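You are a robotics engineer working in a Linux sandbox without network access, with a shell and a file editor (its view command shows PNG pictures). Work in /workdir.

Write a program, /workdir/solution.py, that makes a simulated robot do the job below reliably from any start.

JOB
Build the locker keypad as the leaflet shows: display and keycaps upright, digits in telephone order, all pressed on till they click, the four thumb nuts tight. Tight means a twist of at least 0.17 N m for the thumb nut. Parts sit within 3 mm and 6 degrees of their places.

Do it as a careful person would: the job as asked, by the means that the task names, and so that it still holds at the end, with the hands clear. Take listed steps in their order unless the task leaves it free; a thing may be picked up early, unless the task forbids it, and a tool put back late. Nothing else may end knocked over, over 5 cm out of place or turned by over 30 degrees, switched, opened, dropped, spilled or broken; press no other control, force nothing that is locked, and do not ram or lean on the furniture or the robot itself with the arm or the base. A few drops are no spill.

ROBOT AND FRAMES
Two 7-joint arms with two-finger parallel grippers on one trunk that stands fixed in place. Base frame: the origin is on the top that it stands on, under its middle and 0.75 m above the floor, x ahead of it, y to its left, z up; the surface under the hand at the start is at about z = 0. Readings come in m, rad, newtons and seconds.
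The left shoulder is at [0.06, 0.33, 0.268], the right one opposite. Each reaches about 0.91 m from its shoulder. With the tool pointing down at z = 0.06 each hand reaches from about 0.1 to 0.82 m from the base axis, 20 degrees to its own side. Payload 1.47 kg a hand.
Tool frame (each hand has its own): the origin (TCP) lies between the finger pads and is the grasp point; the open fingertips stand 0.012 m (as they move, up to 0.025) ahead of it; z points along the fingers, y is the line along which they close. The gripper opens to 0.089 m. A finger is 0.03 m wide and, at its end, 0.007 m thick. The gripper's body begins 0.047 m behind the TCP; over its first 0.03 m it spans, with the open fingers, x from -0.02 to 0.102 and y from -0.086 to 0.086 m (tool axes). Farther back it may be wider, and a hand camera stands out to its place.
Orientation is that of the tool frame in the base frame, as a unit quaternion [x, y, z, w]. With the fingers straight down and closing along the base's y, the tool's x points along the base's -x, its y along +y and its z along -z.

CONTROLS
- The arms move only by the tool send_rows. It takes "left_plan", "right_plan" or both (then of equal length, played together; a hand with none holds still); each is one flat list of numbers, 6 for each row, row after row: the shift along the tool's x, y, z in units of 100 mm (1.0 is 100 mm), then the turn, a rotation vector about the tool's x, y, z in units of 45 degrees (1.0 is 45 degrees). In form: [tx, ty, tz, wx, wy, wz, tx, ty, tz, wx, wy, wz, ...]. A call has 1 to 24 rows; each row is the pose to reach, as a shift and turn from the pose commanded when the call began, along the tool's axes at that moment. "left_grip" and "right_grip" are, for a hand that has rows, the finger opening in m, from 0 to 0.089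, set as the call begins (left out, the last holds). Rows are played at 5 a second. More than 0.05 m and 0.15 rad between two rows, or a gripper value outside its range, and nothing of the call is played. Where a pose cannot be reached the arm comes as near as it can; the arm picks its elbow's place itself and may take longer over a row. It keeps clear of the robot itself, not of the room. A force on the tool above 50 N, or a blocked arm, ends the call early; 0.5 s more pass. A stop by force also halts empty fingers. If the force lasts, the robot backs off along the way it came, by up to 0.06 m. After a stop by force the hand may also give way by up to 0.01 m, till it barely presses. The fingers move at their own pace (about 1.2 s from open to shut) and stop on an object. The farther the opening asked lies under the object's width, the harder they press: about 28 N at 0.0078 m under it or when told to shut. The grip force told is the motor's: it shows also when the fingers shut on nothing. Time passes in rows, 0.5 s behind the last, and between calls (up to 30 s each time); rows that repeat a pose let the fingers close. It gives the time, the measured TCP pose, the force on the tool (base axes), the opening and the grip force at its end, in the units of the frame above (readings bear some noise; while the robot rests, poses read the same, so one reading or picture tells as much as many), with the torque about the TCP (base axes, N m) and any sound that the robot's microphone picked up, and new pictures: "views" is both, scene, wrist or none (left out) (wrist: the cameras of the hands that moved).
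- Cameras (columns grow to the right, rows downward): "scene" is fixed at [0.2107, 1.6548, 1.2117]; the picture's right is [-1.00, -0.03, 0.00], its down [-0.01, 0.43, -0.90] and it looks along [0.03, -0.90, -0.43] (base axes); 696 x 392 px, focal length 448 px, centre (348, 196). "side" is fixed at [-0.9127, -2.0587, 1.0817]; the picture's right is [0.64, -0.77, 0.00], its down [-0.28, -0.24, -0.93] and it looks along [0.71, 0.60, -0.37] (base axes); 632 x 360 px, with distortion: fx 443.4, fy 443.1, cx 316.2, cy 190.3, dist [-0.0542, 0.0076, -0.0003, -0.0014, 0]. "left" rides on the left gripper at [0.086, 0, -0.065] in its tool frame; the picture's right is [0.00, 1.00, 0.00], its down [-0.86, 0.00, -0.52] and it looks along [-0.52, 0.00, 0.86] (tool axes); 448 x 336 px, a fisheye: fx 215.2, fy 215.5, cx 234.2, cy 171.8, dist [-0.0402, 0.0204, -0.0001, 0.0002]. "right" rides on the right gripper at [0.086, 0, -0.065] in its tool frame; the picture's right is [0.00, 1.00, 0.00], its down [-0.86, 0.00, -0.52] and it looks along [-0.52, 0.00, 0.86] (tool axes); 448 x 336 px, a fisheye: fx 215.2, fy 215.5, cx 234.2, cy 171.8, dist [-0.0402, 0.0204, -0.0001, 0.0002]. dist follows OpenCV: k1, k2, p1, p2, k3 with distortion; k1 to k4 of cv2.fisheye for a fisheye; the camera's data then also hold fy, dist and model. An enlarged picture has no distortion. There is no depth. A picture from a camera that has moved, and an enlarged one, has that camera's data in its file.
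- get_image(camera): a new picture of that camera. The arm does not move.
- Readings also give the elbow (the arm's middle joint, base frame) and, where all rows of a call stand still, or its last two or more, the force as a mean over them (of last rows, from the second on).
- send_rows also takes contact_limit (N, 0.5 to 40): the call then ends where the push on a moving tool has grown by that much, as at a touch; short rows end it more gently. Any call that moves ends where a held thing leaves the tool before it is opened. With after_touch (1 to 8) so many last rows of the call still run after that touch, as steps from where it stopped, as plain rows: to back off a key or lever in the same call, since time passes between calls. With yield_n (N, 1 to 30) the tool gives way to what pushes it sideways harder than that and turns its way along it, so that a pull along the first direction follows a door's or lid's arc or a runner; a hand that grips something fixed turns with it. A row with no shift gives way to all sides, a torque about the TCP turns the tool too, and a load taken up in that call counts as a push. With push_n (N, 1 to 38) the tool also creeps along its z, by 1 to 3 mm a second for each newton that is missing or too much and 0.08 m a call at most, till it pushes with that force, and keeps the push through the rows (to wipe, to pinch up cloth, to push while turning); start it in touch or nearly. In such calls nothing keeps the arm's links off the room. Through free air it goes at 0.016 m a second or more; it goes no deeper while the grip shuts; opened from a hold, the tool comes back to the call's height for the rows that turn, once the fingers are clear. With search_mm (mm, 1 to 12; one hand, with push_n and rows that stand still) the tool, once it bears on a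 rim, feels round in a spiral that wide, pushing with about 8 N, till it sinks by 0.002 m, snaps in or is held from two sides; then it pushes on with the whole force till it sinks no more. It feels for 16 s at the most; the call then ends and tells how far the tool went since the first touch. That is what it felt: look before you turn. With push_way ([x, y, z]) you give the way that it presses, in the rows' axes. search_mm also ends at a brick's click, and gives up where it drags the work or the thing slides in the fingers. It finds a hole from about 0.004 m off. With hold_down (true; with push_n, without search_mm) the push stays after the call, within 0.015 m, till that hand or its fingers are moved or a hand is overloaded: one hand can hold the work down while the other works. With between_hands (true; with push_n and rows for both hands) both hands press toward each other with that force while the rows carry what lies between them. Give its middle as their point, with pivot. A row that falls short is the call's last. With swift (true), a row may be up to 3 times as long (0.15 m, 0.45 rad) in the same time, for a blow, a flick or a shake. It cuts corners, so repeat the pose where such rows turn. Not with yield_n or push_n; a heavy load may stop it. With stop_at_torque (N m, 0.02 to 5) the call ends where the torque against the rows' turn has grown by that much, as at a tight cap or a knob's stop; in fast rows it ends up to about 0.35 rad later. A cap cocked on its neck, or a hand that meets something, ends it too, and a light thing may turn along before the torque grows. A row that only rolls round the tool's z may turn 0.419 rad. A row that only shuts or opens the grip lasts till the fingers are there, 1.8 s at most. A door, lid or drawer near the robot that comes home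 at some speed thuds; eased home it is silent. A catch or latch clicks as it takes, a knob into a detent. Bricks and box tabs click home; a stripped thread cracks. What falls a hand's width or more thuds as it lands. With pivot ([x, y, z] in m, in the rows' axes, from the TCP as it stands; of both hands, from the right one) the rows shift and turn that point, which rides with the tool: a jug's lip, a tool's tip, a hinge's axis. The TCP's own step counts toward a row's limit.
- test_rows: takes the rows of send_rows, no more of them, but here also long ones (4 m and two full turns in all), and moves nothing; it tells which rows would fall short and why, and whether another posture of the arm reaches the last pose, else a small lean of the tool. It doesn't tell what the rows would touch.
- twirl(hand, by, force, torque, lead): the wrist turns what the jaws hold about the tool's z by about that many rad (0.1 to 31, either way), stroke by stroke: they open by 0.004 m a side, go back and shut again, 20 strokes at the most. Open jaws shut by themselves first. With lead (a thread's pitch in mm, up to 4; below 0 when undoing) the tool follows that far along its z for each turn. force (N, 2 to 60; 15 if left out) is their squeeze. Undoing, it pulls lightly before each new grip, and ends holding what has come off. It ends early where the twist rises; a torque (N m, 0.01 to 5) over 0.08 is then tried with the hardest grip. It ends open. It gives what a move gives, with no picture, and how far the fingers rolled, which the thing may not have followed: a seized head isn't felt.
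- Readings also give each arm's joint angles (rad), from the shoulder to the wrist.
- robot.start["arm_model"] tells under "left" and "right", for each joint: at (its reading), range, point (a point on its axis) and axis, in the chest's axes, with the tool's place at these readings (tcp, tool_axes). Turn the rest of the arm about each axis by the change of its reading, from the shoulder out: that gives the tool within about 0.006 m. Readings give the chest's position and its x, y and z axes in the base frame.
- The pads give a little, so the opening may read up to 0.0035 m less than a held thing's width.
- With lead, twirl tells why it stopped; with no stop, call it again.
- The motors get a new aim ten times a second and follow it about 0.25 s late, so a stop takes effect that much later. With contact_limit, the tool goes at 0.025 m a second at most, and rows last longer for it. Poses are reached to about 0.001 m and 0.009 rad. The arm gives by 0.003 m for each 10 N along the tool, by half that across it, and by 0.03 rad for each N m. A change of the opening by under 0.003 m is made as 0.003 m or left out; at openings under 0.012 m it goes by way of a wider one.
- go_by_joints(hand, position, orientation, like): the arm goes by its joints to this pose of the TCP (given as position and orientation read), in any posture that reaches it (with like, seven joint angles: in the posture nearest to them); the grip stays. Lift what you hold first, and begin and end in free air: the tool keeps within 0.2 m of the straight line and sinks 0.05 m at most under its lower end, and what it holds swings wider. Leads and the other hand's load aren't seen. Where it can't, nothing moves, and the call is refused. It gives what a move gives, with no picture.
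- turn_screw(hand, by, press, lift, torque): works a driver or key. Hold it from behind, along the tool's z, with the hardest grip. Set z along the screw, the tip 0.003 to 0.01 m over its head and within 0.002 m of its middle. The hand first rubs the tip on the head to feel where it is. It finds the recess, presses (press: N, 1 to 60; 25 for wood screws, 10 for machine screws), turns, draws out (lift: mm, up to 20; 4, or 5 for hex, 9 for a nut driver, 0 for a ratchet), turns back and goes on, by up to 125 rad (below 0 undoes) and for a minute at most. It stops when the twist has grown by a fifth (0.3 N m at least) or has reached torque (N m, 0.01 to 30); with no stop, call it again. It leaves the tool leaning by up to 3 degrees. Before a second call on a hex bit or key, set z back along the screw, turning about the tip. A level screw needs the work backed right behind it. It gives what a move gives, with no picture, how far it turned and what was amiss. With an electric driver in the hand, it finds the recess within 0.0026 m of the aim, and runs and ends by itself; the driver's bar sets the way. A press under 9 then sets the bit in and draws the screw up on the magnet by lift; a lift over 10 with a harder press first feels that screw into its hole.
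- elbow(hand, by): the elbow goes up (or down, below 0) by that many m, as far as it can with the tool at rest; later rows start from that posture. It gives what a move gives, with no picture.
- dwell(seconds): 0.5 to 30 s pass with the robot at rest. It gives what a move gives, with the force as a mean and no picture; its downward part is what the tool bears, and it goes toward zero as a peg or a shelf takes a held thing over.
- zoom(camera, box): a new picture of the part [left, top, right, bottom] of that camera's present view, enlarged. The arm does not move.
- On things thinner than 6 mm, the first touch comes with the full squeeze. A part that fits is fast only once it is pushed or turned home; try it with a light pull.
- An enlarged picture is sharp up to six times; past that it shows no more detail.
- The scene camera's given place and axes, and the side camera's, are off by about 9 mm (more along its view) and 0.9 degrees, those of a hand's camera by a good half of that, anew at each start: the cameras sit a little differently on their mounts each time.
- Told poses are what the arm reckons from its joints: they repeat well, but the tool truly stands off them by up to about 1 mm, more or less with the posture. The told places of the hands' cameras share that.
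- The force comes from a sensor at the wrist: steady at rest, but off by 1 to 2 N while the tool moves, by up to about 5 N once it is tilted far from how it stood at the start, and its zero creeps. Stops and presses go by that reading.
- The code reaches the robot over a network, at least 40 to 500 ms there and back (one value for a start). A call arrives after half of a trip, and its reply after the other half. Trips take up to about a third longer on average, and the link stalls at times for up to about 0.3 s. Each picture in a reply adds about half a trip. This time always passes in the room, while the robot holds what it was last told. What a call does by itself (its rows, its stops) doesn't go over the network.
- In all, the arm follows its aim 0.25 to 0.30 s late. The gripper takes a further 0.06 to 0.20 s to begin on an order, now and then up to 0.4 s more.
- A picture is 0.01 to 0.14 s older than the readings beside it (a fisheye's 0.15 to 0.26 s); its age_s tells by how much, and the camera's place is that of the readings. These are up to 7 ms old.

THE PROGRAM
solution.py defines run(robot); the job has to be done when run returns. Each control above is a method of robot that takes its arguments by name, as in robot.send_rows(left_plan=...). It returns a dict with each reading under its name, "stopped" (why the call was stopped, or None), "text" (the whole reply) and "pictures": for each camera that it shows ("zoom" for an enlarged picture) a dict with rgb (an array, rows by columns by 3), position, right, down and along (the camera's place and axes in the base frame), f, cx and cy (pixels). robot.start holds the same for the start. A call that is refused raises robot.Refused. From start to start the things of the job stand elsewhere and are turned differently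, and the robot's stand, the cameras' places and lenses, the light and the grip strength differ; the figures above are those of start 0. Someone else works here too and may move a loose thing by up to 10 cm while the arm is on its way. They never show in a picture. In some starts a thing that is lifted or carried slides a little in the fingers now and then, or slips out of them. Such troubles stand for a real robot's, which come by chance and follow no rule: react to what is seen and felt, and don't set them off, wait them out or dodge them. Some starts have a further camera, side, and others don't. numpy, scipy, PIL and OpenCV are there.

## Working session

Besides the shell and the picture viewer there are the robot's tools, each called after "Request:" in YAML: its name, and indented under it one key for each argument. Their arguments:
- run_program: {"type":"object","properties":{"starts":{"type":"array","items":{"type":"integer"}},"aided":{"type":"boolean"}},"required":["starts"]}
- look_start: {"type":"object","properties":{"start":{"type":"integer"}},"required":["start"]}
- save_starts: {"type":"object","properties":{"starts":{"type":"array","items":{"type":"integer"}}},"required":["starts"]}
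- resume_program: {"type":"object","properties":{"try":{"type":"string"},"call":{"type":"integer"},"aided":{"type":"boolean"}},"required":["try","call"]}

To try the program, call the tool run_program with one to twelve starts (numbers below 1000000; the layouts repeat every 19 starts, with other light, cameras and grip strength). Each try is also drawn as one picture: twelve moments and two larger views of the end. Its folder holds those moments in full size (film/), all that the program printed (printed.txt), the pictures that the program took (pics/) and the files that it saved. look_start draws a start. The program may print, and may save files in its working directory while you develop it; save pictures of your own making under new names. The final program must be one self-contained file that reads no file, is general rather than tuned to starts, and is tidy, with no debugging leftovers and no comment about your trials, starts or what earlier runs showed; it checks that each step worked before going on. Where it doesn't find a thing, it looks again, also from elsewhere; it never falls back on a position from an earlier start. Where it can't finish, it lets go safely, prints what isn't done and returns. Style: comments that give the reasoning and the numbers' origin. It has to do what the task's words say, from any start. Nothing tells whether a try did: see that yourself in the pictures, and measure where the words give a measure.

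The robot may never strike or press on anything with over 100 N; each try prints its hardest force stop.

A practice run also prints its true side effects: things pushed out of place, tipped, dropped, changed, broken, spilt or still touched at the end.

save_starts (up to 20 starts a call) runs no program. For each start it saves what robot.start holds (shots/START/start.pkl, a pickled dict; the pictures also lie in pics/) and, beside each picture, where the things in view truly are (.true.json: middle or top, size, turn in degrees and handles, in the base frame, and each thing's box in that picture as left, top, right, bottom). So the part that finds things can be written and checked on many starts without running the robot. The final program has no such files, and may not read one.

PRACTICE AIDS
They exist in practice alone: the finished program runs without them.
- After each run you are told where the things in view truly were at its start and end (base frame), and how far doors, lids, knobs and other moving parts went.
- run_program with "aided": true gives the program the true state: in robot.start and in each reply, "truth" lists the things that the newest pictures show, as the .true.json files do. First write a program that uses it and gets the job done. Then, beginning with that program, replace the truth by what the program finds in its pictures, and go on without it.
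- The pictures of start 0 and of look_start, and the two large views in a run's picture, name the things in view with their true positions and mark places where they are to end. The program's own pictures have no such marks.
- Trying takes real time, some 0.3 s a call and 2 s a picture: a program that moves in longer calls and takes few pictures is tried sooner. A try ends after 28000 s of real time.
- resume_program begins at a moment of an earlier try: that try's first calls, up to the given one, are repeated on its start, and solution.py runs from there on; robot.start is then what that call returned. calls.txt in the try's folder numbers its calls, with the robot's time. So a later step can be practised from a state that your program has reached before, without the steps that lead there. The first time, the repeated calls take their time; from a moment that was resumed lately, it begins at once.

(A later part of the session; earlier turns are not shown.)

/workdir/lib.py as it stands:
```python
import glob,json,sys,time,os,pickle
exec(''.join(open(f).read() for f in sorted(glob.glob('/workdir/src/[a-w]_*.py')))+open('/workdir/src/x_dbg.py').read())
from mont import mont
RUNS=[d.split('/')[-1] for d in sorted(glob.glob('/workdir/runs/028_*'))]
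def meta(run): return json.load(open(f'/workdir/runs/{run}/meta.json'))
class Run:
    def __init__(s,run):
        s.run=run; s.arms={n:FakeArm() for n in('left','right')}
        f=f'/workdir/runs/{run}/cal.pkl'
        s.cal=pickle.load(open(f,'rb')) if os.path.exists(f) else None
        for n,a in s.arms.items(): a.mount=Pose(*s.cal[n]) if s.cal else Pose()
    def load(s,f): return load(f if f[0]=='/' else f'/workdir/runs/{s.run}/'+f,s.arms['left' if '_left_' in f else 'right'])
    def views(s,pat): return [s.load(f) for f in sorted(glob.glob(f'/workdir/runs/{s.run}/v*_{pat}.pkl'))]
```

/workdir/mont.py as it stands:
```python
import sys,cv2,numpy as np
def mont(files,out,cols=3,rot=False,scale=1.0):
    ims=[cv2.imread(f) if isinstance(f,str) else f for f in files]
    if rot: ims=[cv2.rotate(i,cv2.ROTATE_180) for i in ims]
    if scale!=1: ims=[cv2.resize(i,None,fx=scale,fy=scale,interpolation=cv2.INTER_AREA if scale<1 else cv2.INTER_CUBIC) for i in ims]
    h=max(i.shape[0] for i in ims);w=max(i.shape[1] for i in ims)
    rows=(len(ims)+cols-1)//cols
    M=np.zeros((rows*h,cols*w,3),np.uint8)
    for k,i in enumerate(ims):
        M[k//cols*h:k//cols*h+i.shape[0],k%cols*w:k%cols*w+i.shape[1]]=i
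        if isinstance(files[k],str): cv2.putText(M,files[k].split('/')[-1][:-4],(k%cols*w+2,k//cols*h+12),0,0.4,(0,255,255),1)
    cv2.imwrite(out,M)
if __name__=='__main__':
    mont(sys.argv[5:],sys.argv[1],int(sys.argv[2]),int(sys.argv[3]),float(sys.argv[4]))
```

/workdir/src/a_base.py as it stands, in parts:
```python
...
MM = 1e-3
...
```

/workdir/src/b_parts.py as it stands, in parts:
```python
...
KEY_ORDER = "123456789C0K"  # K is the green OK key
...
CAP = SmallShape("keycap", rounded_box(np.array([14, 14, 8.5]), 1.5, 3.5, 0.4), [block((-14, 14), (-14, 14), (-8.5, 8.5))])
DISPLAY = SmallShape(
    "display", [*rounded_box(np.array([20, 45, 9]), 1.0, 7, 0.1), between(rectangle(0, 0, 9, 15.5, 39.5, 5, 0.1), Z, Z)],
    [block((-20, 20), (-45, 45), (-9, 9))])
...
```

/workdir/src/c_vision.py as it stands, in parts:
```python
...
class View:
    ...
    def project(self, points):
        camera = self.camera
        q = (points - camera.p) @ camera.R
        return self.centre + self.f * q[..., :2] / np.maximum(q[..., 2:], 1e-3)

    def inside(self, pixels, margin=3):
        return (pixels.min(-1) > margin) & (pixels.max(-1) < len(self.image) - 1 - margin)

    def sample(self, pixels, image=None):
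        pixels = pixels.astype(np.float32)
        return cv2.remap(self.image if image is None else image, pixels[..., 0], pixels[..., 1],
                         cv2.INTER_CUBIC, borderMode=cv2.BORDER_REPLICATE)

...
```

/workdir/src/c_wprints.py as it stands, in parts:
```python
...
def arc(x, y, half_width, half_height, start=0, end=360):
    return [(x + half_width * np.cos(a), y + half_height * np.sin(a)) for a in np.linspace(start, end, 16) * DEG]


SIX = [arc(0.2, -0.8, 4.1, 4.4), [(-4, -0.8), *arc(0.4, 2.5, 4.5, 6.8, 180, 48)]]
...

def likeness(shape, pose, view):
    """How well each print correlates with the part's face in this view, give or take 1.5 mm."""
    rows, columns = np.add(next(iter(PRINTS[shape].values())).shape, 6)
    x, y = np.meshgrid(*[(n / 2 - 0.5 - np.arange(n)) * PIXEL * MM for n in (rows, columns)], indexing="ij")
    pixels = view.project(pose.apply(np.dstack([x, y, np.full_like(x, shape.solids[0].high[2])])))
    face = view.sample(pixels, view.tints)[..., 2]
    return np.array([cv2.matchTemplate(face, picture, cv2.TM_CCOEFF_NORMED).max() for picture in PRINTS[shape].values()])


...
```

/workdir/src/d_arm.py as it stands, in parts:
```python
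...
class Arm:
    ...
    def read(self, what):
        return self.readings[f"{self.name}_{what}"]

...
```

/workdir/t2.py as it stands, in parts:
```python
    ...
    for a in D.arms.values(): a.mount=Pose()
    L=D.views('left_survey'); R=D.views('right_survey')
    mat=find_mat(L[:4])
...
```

View /workdir/v/m.png

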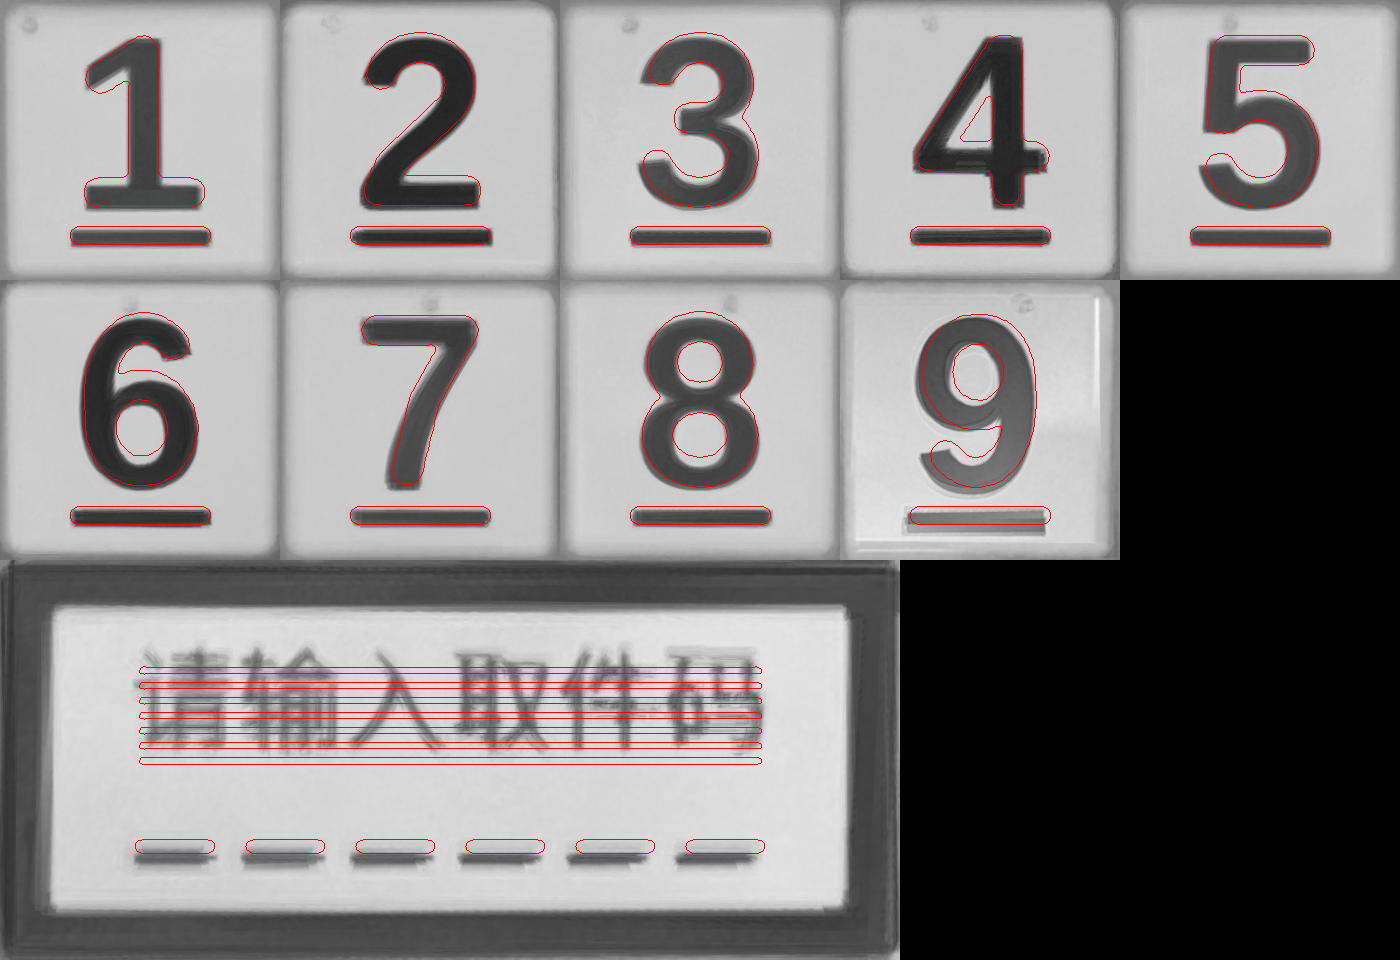

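```bash
cd /workdir && python3 - <<'E'
s=open('src/c_wprints.py').read()
a=s.index('SIX = '); b=s.index('def likeness')
s=s[:a]+'''SIX = [arc(0.1, -1.3, 4.1, 4.4), [(-4, -1.3), *arc(0.3, 2.2, 4.5, 6.8, 180, 45)]]
STROKES = {
    "1": [[(-4, 6.4), (0.4, 9), (0.4, -5.6)], [(-4, -5.6), (4.8, -5.6)]],
    "2": [[*arc(0, 5.5, 4, 3.6, 165, -40), (-3, -2.8), (-4.4, -5.6), (4.4, -5.6)]],
    "3": [arc(0, 5.5, 3.9, 3.6, 160, -100), arc(-0.1, -1.9, 4.3, 3.8, 100, -165)],
    "4": [[(2.7, -5.6), (2.7, 9), (2, 9), (-5.2, -1.8), (5.2, -1.8)]],
    "5": [[(3.6, 9), (-3.4, 9), (-3.9, 2), *arc(-0.1, -1.3, 4.4, 4.4, 130, -155)]],
    "6": SIX,
    "7": [[(-4.4, 9), (4.2, 9), (0.1, 2), (-1.7, -5.6)]],
    "8": [arc(0, 5.6, 3.9, 3.5), arc(0, -1.9, 4.3, 3.8)],
    "9": [[(-x, 3.3 - y) for x, y in stroke] for stroke in SIX],
    "0": [arc(0, 1.7, 4.2, 7.4)],
    "C": [arc(0.4, 1.7, 6.4, 7.4, 32, 328)],
    "K": [arc(-4.7, 1.7, 3.3, 3.8), [(2.3, 5.5), (2.3, -2.1)], [(7.5, 5.5), (3.5, 1.7), (7.8, -2.1)]]}
PIXEL = 0.5  # mm of a face to a pixel of its picture


def drawn(half_size, strokes, pen):
    """A small picture of strokes, light on dark, made with an oval pen of this width and height."""
    fine = np.zeros((20 * half_size[1], 20 * half_size[0]), np.uint8)
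    cv2.polylines(fine, [np.int32(10 * (np.array(points) * [1, -1] + half_size)) for points in strokes], False, 255)
    fine = cv2.dilate(fine, cv2.getStructuringElement(cv2.MORPH_ELLIPSE, [round(10 * size) for size in pen]))
    return np.float32(cv2.resize(fine, None, fx=0.1 / PIXEL, fy=0.1 / PIXEL, interpolation=cv2.INTER_AREA))


def key_print(key):
    """Every key is underlined. The digits are dark on white, C and OK white on colour."""
    picture = drawn((10, 12), STROKES[key], (1.9, 1.6) if key == "K" else (3.2, 2.5))
    return (picture + drawn((10, 12), [[(-6.3, -9.7), (6.3, -9.7)]], (1.7, 1.7))) * (1 if key in "CK" else -1)


# The display shows a line of text, which blurs to a grey band, above six dashes.
PRINTS = {CAP: {key: key_print(key) for key in KEY_ORDER},
          DISPLAY: {"display": -0.4 * drawn((36, 12), [[(-28, 6), (28, 6)]], (6, 10))
                    - drawn((36, 12), [[(x - 3.3, -9.8), (x + 3.3, -9.8)] for x in np.arange(-27.3, 28, 10.9)], (1.4, 1.4))}}


'''+s[b:]
open('src/c_wprints.py','w').write(s)
E
python3 t10.py; ls runs/0{13,16,18,24,25,26}*/ -d; ls runs/018*/*.jpg runs/016*/*.jpg runs/013*/*.jpg runs/02[456]*/*.jpg | tr '\n' ' '
```

```text
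19 d 0.67/0.01 y-0 | 4 0.89/0.58 y-1 | 8 0.95/0.85 y-0 | 5 0.93/0.80 y+0 | 1 0.92/0.60 y+0 | 3 0.94/0.84 y-0 | 6 0.91/0.82 y+0 | 7 0.87/0.58 y-1 | 2 0.97/0.73 y-0
21 d 0.72/0.07 y+1 | 7 0.89/0.62 y+2 | 2 0.96/0.73 y+1 | 3 0.92/0.82 y+1 | 1 0.94/0.60 y+0 | 8 0.93/0.84 y+1 | 5 0.95/0.81 y+1 | 6 0.86/0.80 y+3 | 4 0.76/0.50 y-1
24 d 0.60/-0.00 y-0 | 6 0.94/0.85 y-1 | 7 0.94/0.66 y-0 | 4 0.88/0.54 y-0 | 8 0.93/0.83 y+0 | 5 0.95/0.82 y-0 | 1 0.95/0.62 y-0 | 3 0.94/0.84 y+0 | 2 0.95/0.72 y-0
28 d 0.70/0.04 y+0 | 6 0.95/0.86 y-0 | 7 0.94/0.66 y-0 | 3 0.95/0.84 y+0 | 5 0.92/0.82 y+0 | 8 0.95/0.86 y-0 | 1 0.96/0.63 y+0 | 4 0.88/0.58 y+2 | 2 0.97/0.74 y-0
30 d 0.26/-0.03 y+0 | 2 0.93/0.70 y-2 | 4 0.92/0.57 y-0 | 3 0.91/0.79 y-1 | 9 0.91/0.79 y+0 | 1 0.83/0.55 y+0 | 7 0.91/0.64 y+0 | 6 0.94/0.84 y-0 | 5 0.81/0.70 y-1 | 8 0.86/0.82 y-0
31 d 0.65/0.09 y-0 | 6 0.93/0.84 y-0 | 2 0.95/0.72 y+1 | 7 0.86/0.60 y-0 | 4 0.86/0.53 y-0 | 1 0.92/0.59 y-0 | 8 0.94/0.84 y+0 | 5 0.96/0.82 y-0
33 d 0.75/0.07 y+0 | 6 0.94/0.84 y-0 | 5 0.94/0.80 y-0 | 7 0.91/0.67 y+0 | 1 0.87/0.58 y-0 | 8 0.86/0.76 y+1 | 3 0.89/0.79 y-0 | 2 0.92/0.68 y+1 | 4 0.34/0.23 y-88
34 d 0.59/0.10 y-0 | 7 0.71/0.37 y-0 | 5 0.88/0.77 y-0 | 2 0.82/0.61 y-3 | 6 0.93/0.84 y-1 | 1 0.90/0.60 y-1 | 8 0.88/0.79 y-1 | 3 0.91/0.81 y-0 | 4 0.91/0.56 y-1
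35 d 0.61/-0.01 y+0 | 6 0.94/0.85 y+0 | 2 0.94/0.71 y-0 | 4 0.91/0.56 y+0 | 7 0.79/0.57 y+0 | 1 0.86/0.56 y-0 | 8 0.85/0.75 y-1 | 5 0.80/0.72 y-0 | 3 0.82/0.73 y-0
36 d 0.61/-0.04 y-0 | 6 0.94/0.84 y+1 | 4 0.87/0.53 y+1 | 5 0.85/0.72 y+1 | 7 0.92/0.66 y+0 | 2 0.91/0.50 y-0 | 3 0.85/0.76 y+0 | 1 0.90/0.59 y-1 | 8 0.86/0.76 y+0
runs/013_start7/
runs/016_start7/
runs/018_start7/
runs/024_start7/
runs/025_start7/
runs/026_start16/
runs/013_start7/o001_disp.jpg runs/013_start7/o002_over.jpg runs/013_start7/o003_pushed.jpg runs/016_start7/o001_over.jpg runs/016_start7/o002_over.jpg runs/016_start7/o003_down.jpg runs/018_start7/o001_nut.jpg runs/018_start7/o002_held.jpg runs/018_start7/o003_plate.jpg runs/018_start7/o004_tw.jpg runs/018_start7/o005_tw.jpg runs/018_start7/o006_tw.jpg runs/018_start7/o007_tw.jpg runs/024_start7/o001_cap.jpg runs/024_start7/o002_held.jpg runs/024_start7/o003_board.jpg runs/024_start7/o004_pushed.jpg runs/024_start7/o005_after.jpg runs/025_start7/o001_held.jpg runs/025_start7/o002_plate.jpg runs/025_start7/o003_tw.jpg runs/025_start7/o004_tw.jpg runs/026_start16/o001_nut.jpg runs/026_start16/o002_held.jpg runs/026_start16/o003_tw.jpg 
```

```bash
cd /workdir/runs && python3 ../mont.py ../v/m.png 4 0 0.5 013_start7/o002_over.jpg 016_start7/o001_over.jpg 016_start7/o002_over.jpg 018_start7/o002_held.jpg 018_start7/o003_plate.jpg 025_start7/o003_tw.jpg 024_start7/o002_held.jpg 024_start7/o003_board.jpg 024_start7/o004_pushed.jpg 024_start7/o005_after.jpg 026_start16/o002_held.jpg 017_start7/o001_after.jpg; tail -32 025_start7/printed.txt | cut -c1-200; grep -h "twirl" 0*/calls.txt | head -5
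```

```text
fwd0 t 357.0 left [223.2  51.9  76. ] F [1.5, 0.2, -2.0] M [-0.06, 0.07, -0.03] open 0.0244 gf 17.3  
fwd1 t 364.8 left [223.7  51.9  76. ] F [4.7, 3.0, 0.2] M [-0.05, 0.01, 0.03] open 0.0248 gf 15.7  
fwd2 t 373.0 left [223.4  51.7  75.1] F [5.2, 1.8, 0.4] M [-0.01, 0.05, 0.02] open 0.0248 gf 17.8  
fwd3 t 381.6 left [223.4  51.7  75. ] F [5.0, 1.2, 0.0] M [-0.03, 0.03, 0.03] open 0.0237 gf 18.5  
fwd4 t 390.7 left [222.8  51.7  74.2] F [5.1, 1.2, 0.2] M [-0.07, 0.06, -0.02] open 0.0244 gf 17.2  
fwd5 t 399.5 left [222.6  51.5  74. ] F [2.9, 3.3, 0.6] M [-0.07, 0.03, 0.01] open 0.0244 gf 15.2  
fwd6 t 407.4 left [223.9  51.7  73.4] F [5.4, 1.7, 0.1] M [-0.06, 0.0, 0.02] open 0.0248 gf 16.6  
fwd7 t 415.6 left [223.8  51.7  72.9] F [7.3, 1.2, 0.1] M [0.02, -0.05, 0.03] open 0.0248 gf 18.4  
fwd8 t 424.1 left [223.8  51.7  72.6] F [4.7, 2.2, 0.0] M [-0.06, 0.0, 0.03] open 0.0239 gf 18.6  
fwd9 t 432.4 left [222.5  51.   72.4] F [-0.4, -0.9, 0.2] M [-0.05, 0.09, -0.13] open 0.0237 gf 17.4 STOP stopped in row 12 (left hand): the torque grew by the amount asked; the commanded pose is  
51.43902591024326
regrip t 437.6 left [223.5  51.7  72.8] F [-0.02, 0.58, 0.66] M [-0.02, 0.18, 0.03] open 0.0237 gf 27.7  
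yaw -133.1 t 438.9 left [223.5  51.7  72.8] F [0.39, 0.43, 0.39] M [-0.06, 0.12, 0.16] open 0.0237 gf 27.7  
yaw -137.3 t 440.2 left [223.6  51.8  72.8] F [0.6, 0.21, 0.41] M [0.03, 0.11, 0.12] open 0.0239 gf 28.2  
yaw -141.9 t 441.6 left [223.7  51.9  72.8] F [0.55, -0.01, 0.43] M [-0.07, 0.1, 0.24] open 0.0239 gf 26.8  
yaw -146.3 t 442.9 left [223.6  51.7  72.7] F [1.29, 2.88, 0.9] M [0.07, 0.02, 0.19] open 0.0239 gf 27.8  
yaw -150.7 t 444.2 left [223.5  51.6  72.7] F [0.17, 0.19, 0.52] M [-0.05, 0.03, 0.21] open 0.0244 gf 27.9  
yaw -155.2 t 445.5 left [223.8  51.7  72.7] F [0.78, 0.22, 0.41] M [0.02, 0.04, 0.17] open 0.0244 gf 27.9  
yaw -159.9 t 446.8 left [222.8  51.6  72.7] F [0.61, -0.11, 0.78] M [-0.04, 0.06, 0.14] open 0.0248 gf 28.0  
yaw -164.3 t 448.1 left [223.1  51.7  72.7] F [1.01, 0.03, 0.51] M [-0.03, 0.07, 0.19] open 0.0248 gf 27.6  
yaw -169.1 t 449.4 left [223.   51.6  72.7] F [0.53, -0.05, 0.65] M [-0.03, 0.06, 0.11] open 0.0248 gf 27.5  
yaw -173.6 t 450.8 left [223.   51.6  72.7] F [0.46, 0.06, 0.51] M [-0.01, 0.04, 0.1] open 0.0248 gf 27.9  
yaw -178.2 t 452.1 left [223.3  51.7  72.7] F [0.9, -0.05, 0.36] M [-0.09, 0.08, 0.06] open 0.0244 gf 27.7  
yaw 177.3 t 453.4 left [223.   51.6  72.7] F [0.57, 0.13, 0.52] M [-0.03, 0.06, 0.11] open 0.0239 gf 27.6  
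yaw 173.1 t 454.7 left [223.3  51.6  72.7] F [0.49, -0.08, 0.54] M [-0.02, -0.02, 0.24] open 0.0239 gf 27.6  
yaw 168.9 t 456.0 left [223.5  51.7  72.8] F [0.82, -0.43, 0.31] M [-0.11, 0.05, 0.33] open 0.0244 gf 28.3  
yaw 164.0 t 457.3 left [222.8  51.7  72.8] F [0.54, 0.25, 0.63] M [-0.03, 0.13, 0.08] open 0.0248 gf 28.2  
yaw 159.4 t 458.6 left [223.1  51.6  72.8] F [0.63, -0.35, 0.27] M [-0.08, 0.1, 0.21] open 0.0248 gf 28.0  
yaw 155.0 t 460.0 left [223.1  51.6  72.8] F [0.36, -0.09, 0.45] M [0.04, 0.0, 0.08] open 0.0248 gf 27.8  
yaw 150.5 t 461.3 left [223.   51.7  72.7] F [0.46, 0.41, 0.4] M [-0.08, 0.09, 0.03] open 0.0248 gf 28.2  
yaw 145.8 t 462.6 left [223.2  51.5  72.7] F [0.48, -0.07, 0.3] M [-0.04, 0.07, -0.02] open 0.0244 gf 28.0  
yaw 141.2 t 463.9 left [223.1  51.6  72.7] F [0.41, 0.19, 0.48] M [-0.03, 0.0, 0.02] open 0.0239 gf 28.1  
192 375.9 s twirl
194 405.4 s twirl
196 435.1 s twirl
198 464.9 s twirl
192 347.6 s twirl
```

View /workdir/v/m.png

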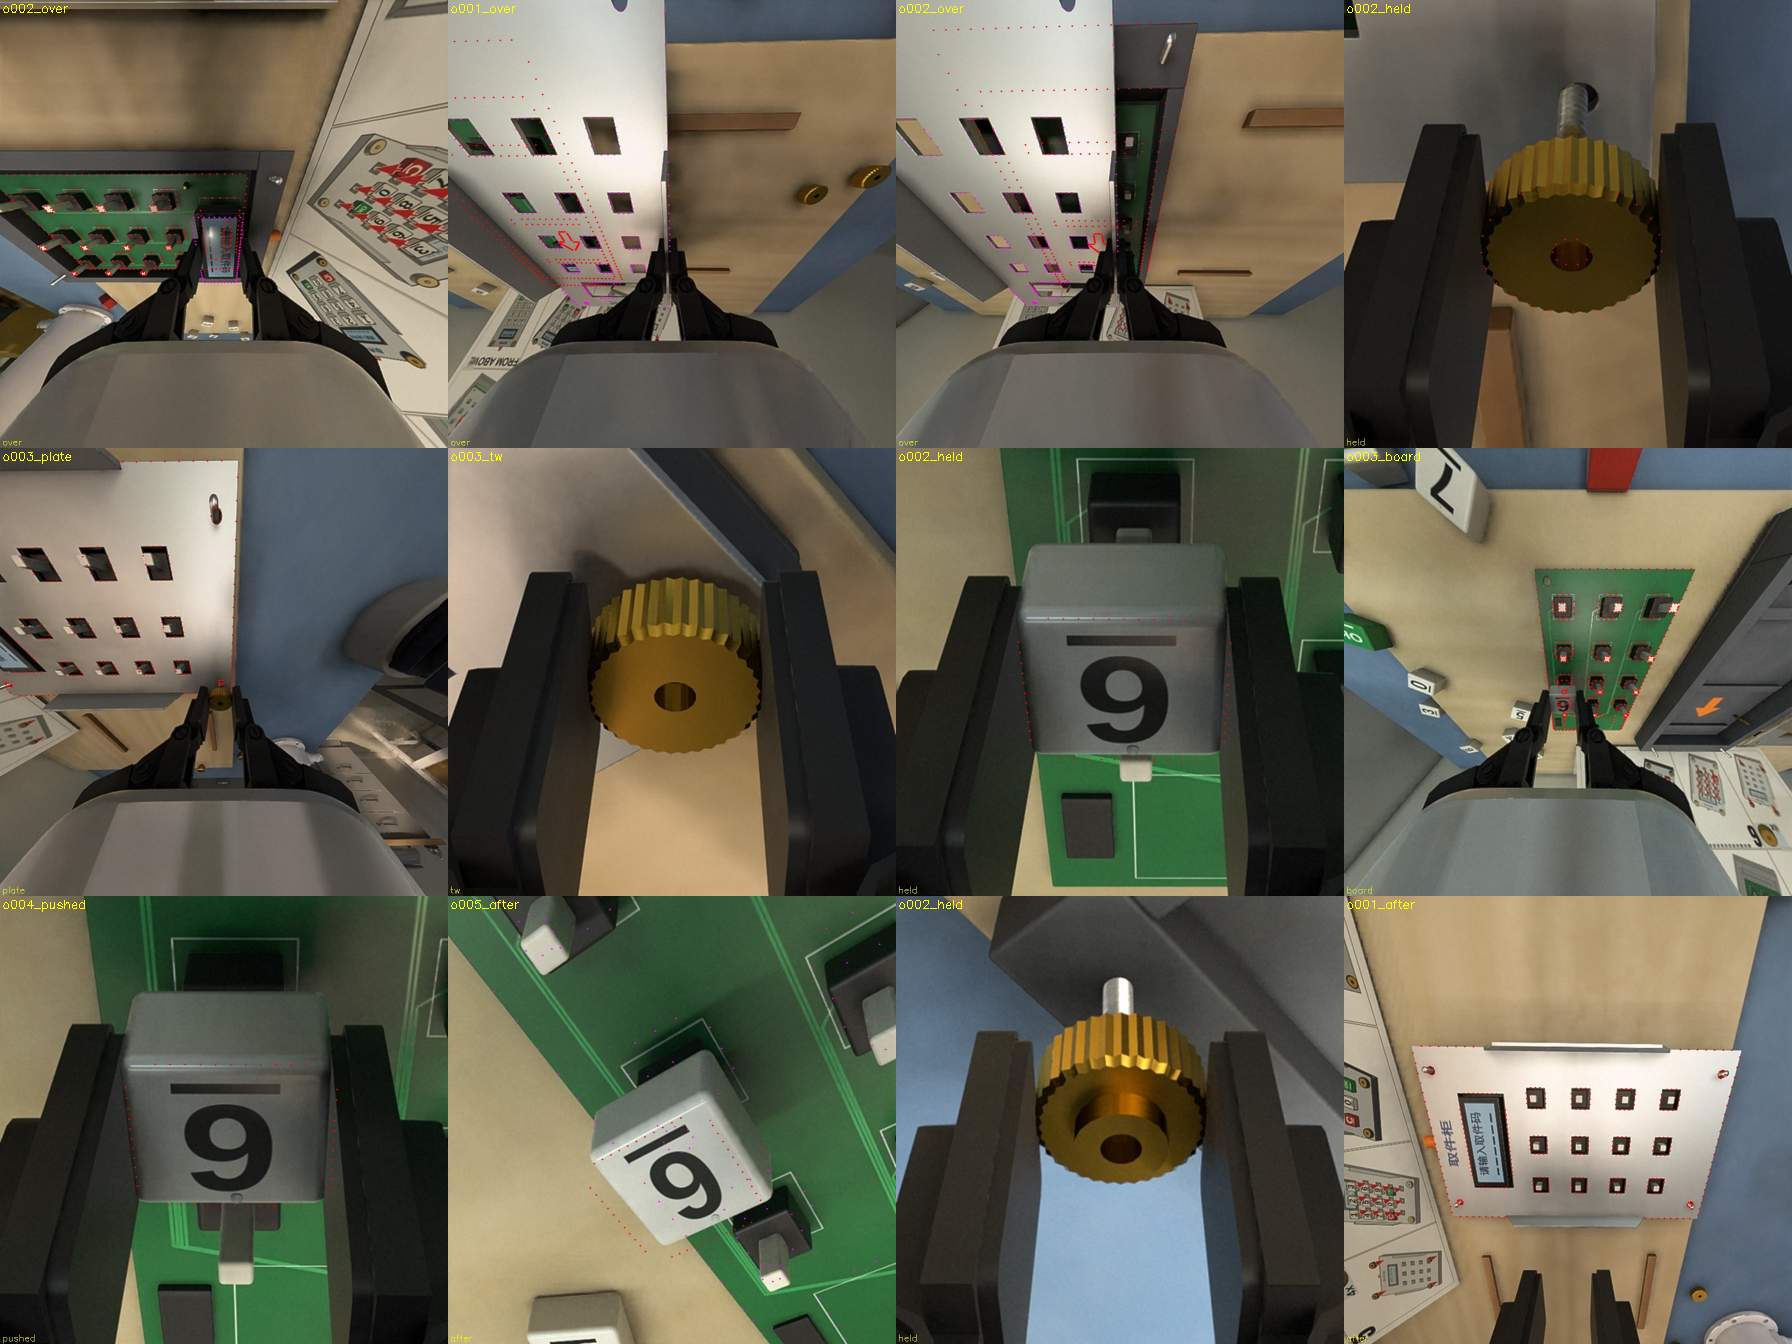

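```bash
cd /workdir/runs && for d in $(grep -l twirl 0*/calls.txt | xargs -n1 dirname); do echo == $d; grep -n "twirl" $d/solution.py | head -3 | cut -c1-220; grep -i -E "twirl|rolled|twist|tw " $d/printed.txt | cut -c1-420 | tail -5; done
```

```text
== 018_start7
534:        r = L.call('twirl', hand='left', by=6.3, torque=0.25, lead=0.8); st(L, r, 'twirl'); print('rel', ps(seat.inverse() @ L.pose @ held), L.read('joint angles'))
twirl t 375.9 left [223.2  51.8  75.3] F [0.8, 0.29, 0.21] M [-0.08, 0.13, 0.0] open 0.038 gf 0.0  {'fingers rolled': 6.301, 'strokes': 4}
fingers rolled: 6.301
twirl t 405.4 left [223.5  52.3  75. ] F [0.66, 0.2, 0.1] M [-0.05, 0.08, 0.0] open 0.038 gf 0.1  {'fingers rolled': 6.301, 'strokes': 4}
twirl t 435.1 left [223.3  52.2  74. ] F [0.55, 0.27, 0.35] M [-0.04, 0.08, 0.01] open 0.038 gf 0.1  {'fingers rolled': 6.301, 'strokes': 4}
twirl t 464.9 left [223.9  52.6  72.4] F [0.39, 0.28, 0.29] M [-0.04, 0.06, 0.0] open 0.038 gf 0.1  {'fingers rolled': 6.301, 'strokes': 4}
== 019_start7
511:        r = L.call('twirl', hand='left', by=25, torque=0.25, lead=0.8); st(L, r, 'twirl'); print(r['stopped'], r['text'].split('head pan')[1])
twirl t 358.6 left [317.8 321.6  49.7] F [0.87, 0.06, 0.29] M [-0.02, 0.14, 0.01] open 0.0 gf 22.6 STOP the jaws are shut, and hold nothing {'fingers rolled': 0.0, 'strokes': 0}
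fingers rolled: 0.0
twirl t 361.1 left [317.7 321.6  49.7] F [0.84, 0.06, 0.22] M [-0.01, 0.12, 0.01] open 0.0 gf 22.8 STOP the jaws are shut, and hold nothing {'fingers rolled': 0.0, 'strokes': 0}
fingers rolled: 0.0
== 020_start7
534:        r = L.call('twirl', hand='left', by=by, torque=0.25, lead=0.8); st(L, r, 'twirl'); print('rel', ps(seat.inverse() @ L.pose @ held), L.read('joint angles'), r['stopped'])
twirl t 352.9 left [496.1  48.1  72.8] F [1.0, 0.02, 1.13] M [0.0, 0.12, -0.01] open 0.038 gf 0.0  {'fingers rolled': 0.995, 'strokes': 1}
twirl t 368.3 left [497.   47.9  72.8] F [0.84, -0.02, 0.13] M [0.0, 0.13, 0.0] open 0.038 gf 0.1  {'fingers rolled': 2.007, 'strokes': 2}
twirl t 432.1 left [497.2  47.9  71.9] F [0.55, 0.2, 0.12] M [-0.03, 0.07, 0.01] open 0.0361 gf 0.2  {'fingers rolled': 16.057, 'strokes': 6}
twirl t 494.5 left [497.2  47.6  70.3] F [0.11, 0.29, 0.28] M [-0.06, 0.02, 0.0] open 0.0361 gf 0.2  {'fingers rolled': 15.708, 'strokes': 6}
twirl t 518.6 left [496.9  47.8  70.3] F [0.14, 0.42, 0.36] M [-0.05, 0.01, 0.0] open 0.0361 gf 0.0  {'fingers rolled': 3.002, 'strokes': 3}
```

```bash
cd /workdir && cat > t11.py <<'E'
from lib import *
def top(views,xr,yr,z):
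    x,y=np.meshgrid(np.arange(*xr,-MM),np.arange(*yr,-MM),indexing='ij'); P=np.dstack([x,y,np.full_like(x,z)])
    out=np.zeros(x.shape+(3,),np.uint8)
    for v in views:
        u=v.project(P); ok=v.inside(u); out[ok]=v.sample(u).clip(0,255).astype(np.uint8)[ok][:,::-1]
    for k in range(0,out.shape[0],50): cv2.putText(out,'%d'%round(xr[0]*1000-k),(0,k+4),0,0.35,(0,0,255)); out[k,25::4]=(0,0,255)
    for k in range(0,out.shape[1],50): cv2.putText(out,'%d'%round(yr[0]*1000-k),(k-10,12),0,0.35,(0,0,255)); out[15::4,k]=(0,0,255)
    return out
a=top([load('runs/017_start7/v001_after.pkl')],(0.55,0.15),(0.4,0.0),0.02)
b=top([load('runs/016_start7/v002_over.pkl')],(0.55,0.15),(0.4,0.0),0.02)
D=Run('028_start33'); c=top(D.views('left_survey')[4:5],(0.3,-0.1),(0.2,-0.2),0.0)
mont([a,b,c],'v/m.png',3,scale=1.5)
E
python3 t11.py
```

```text
(no output)
```

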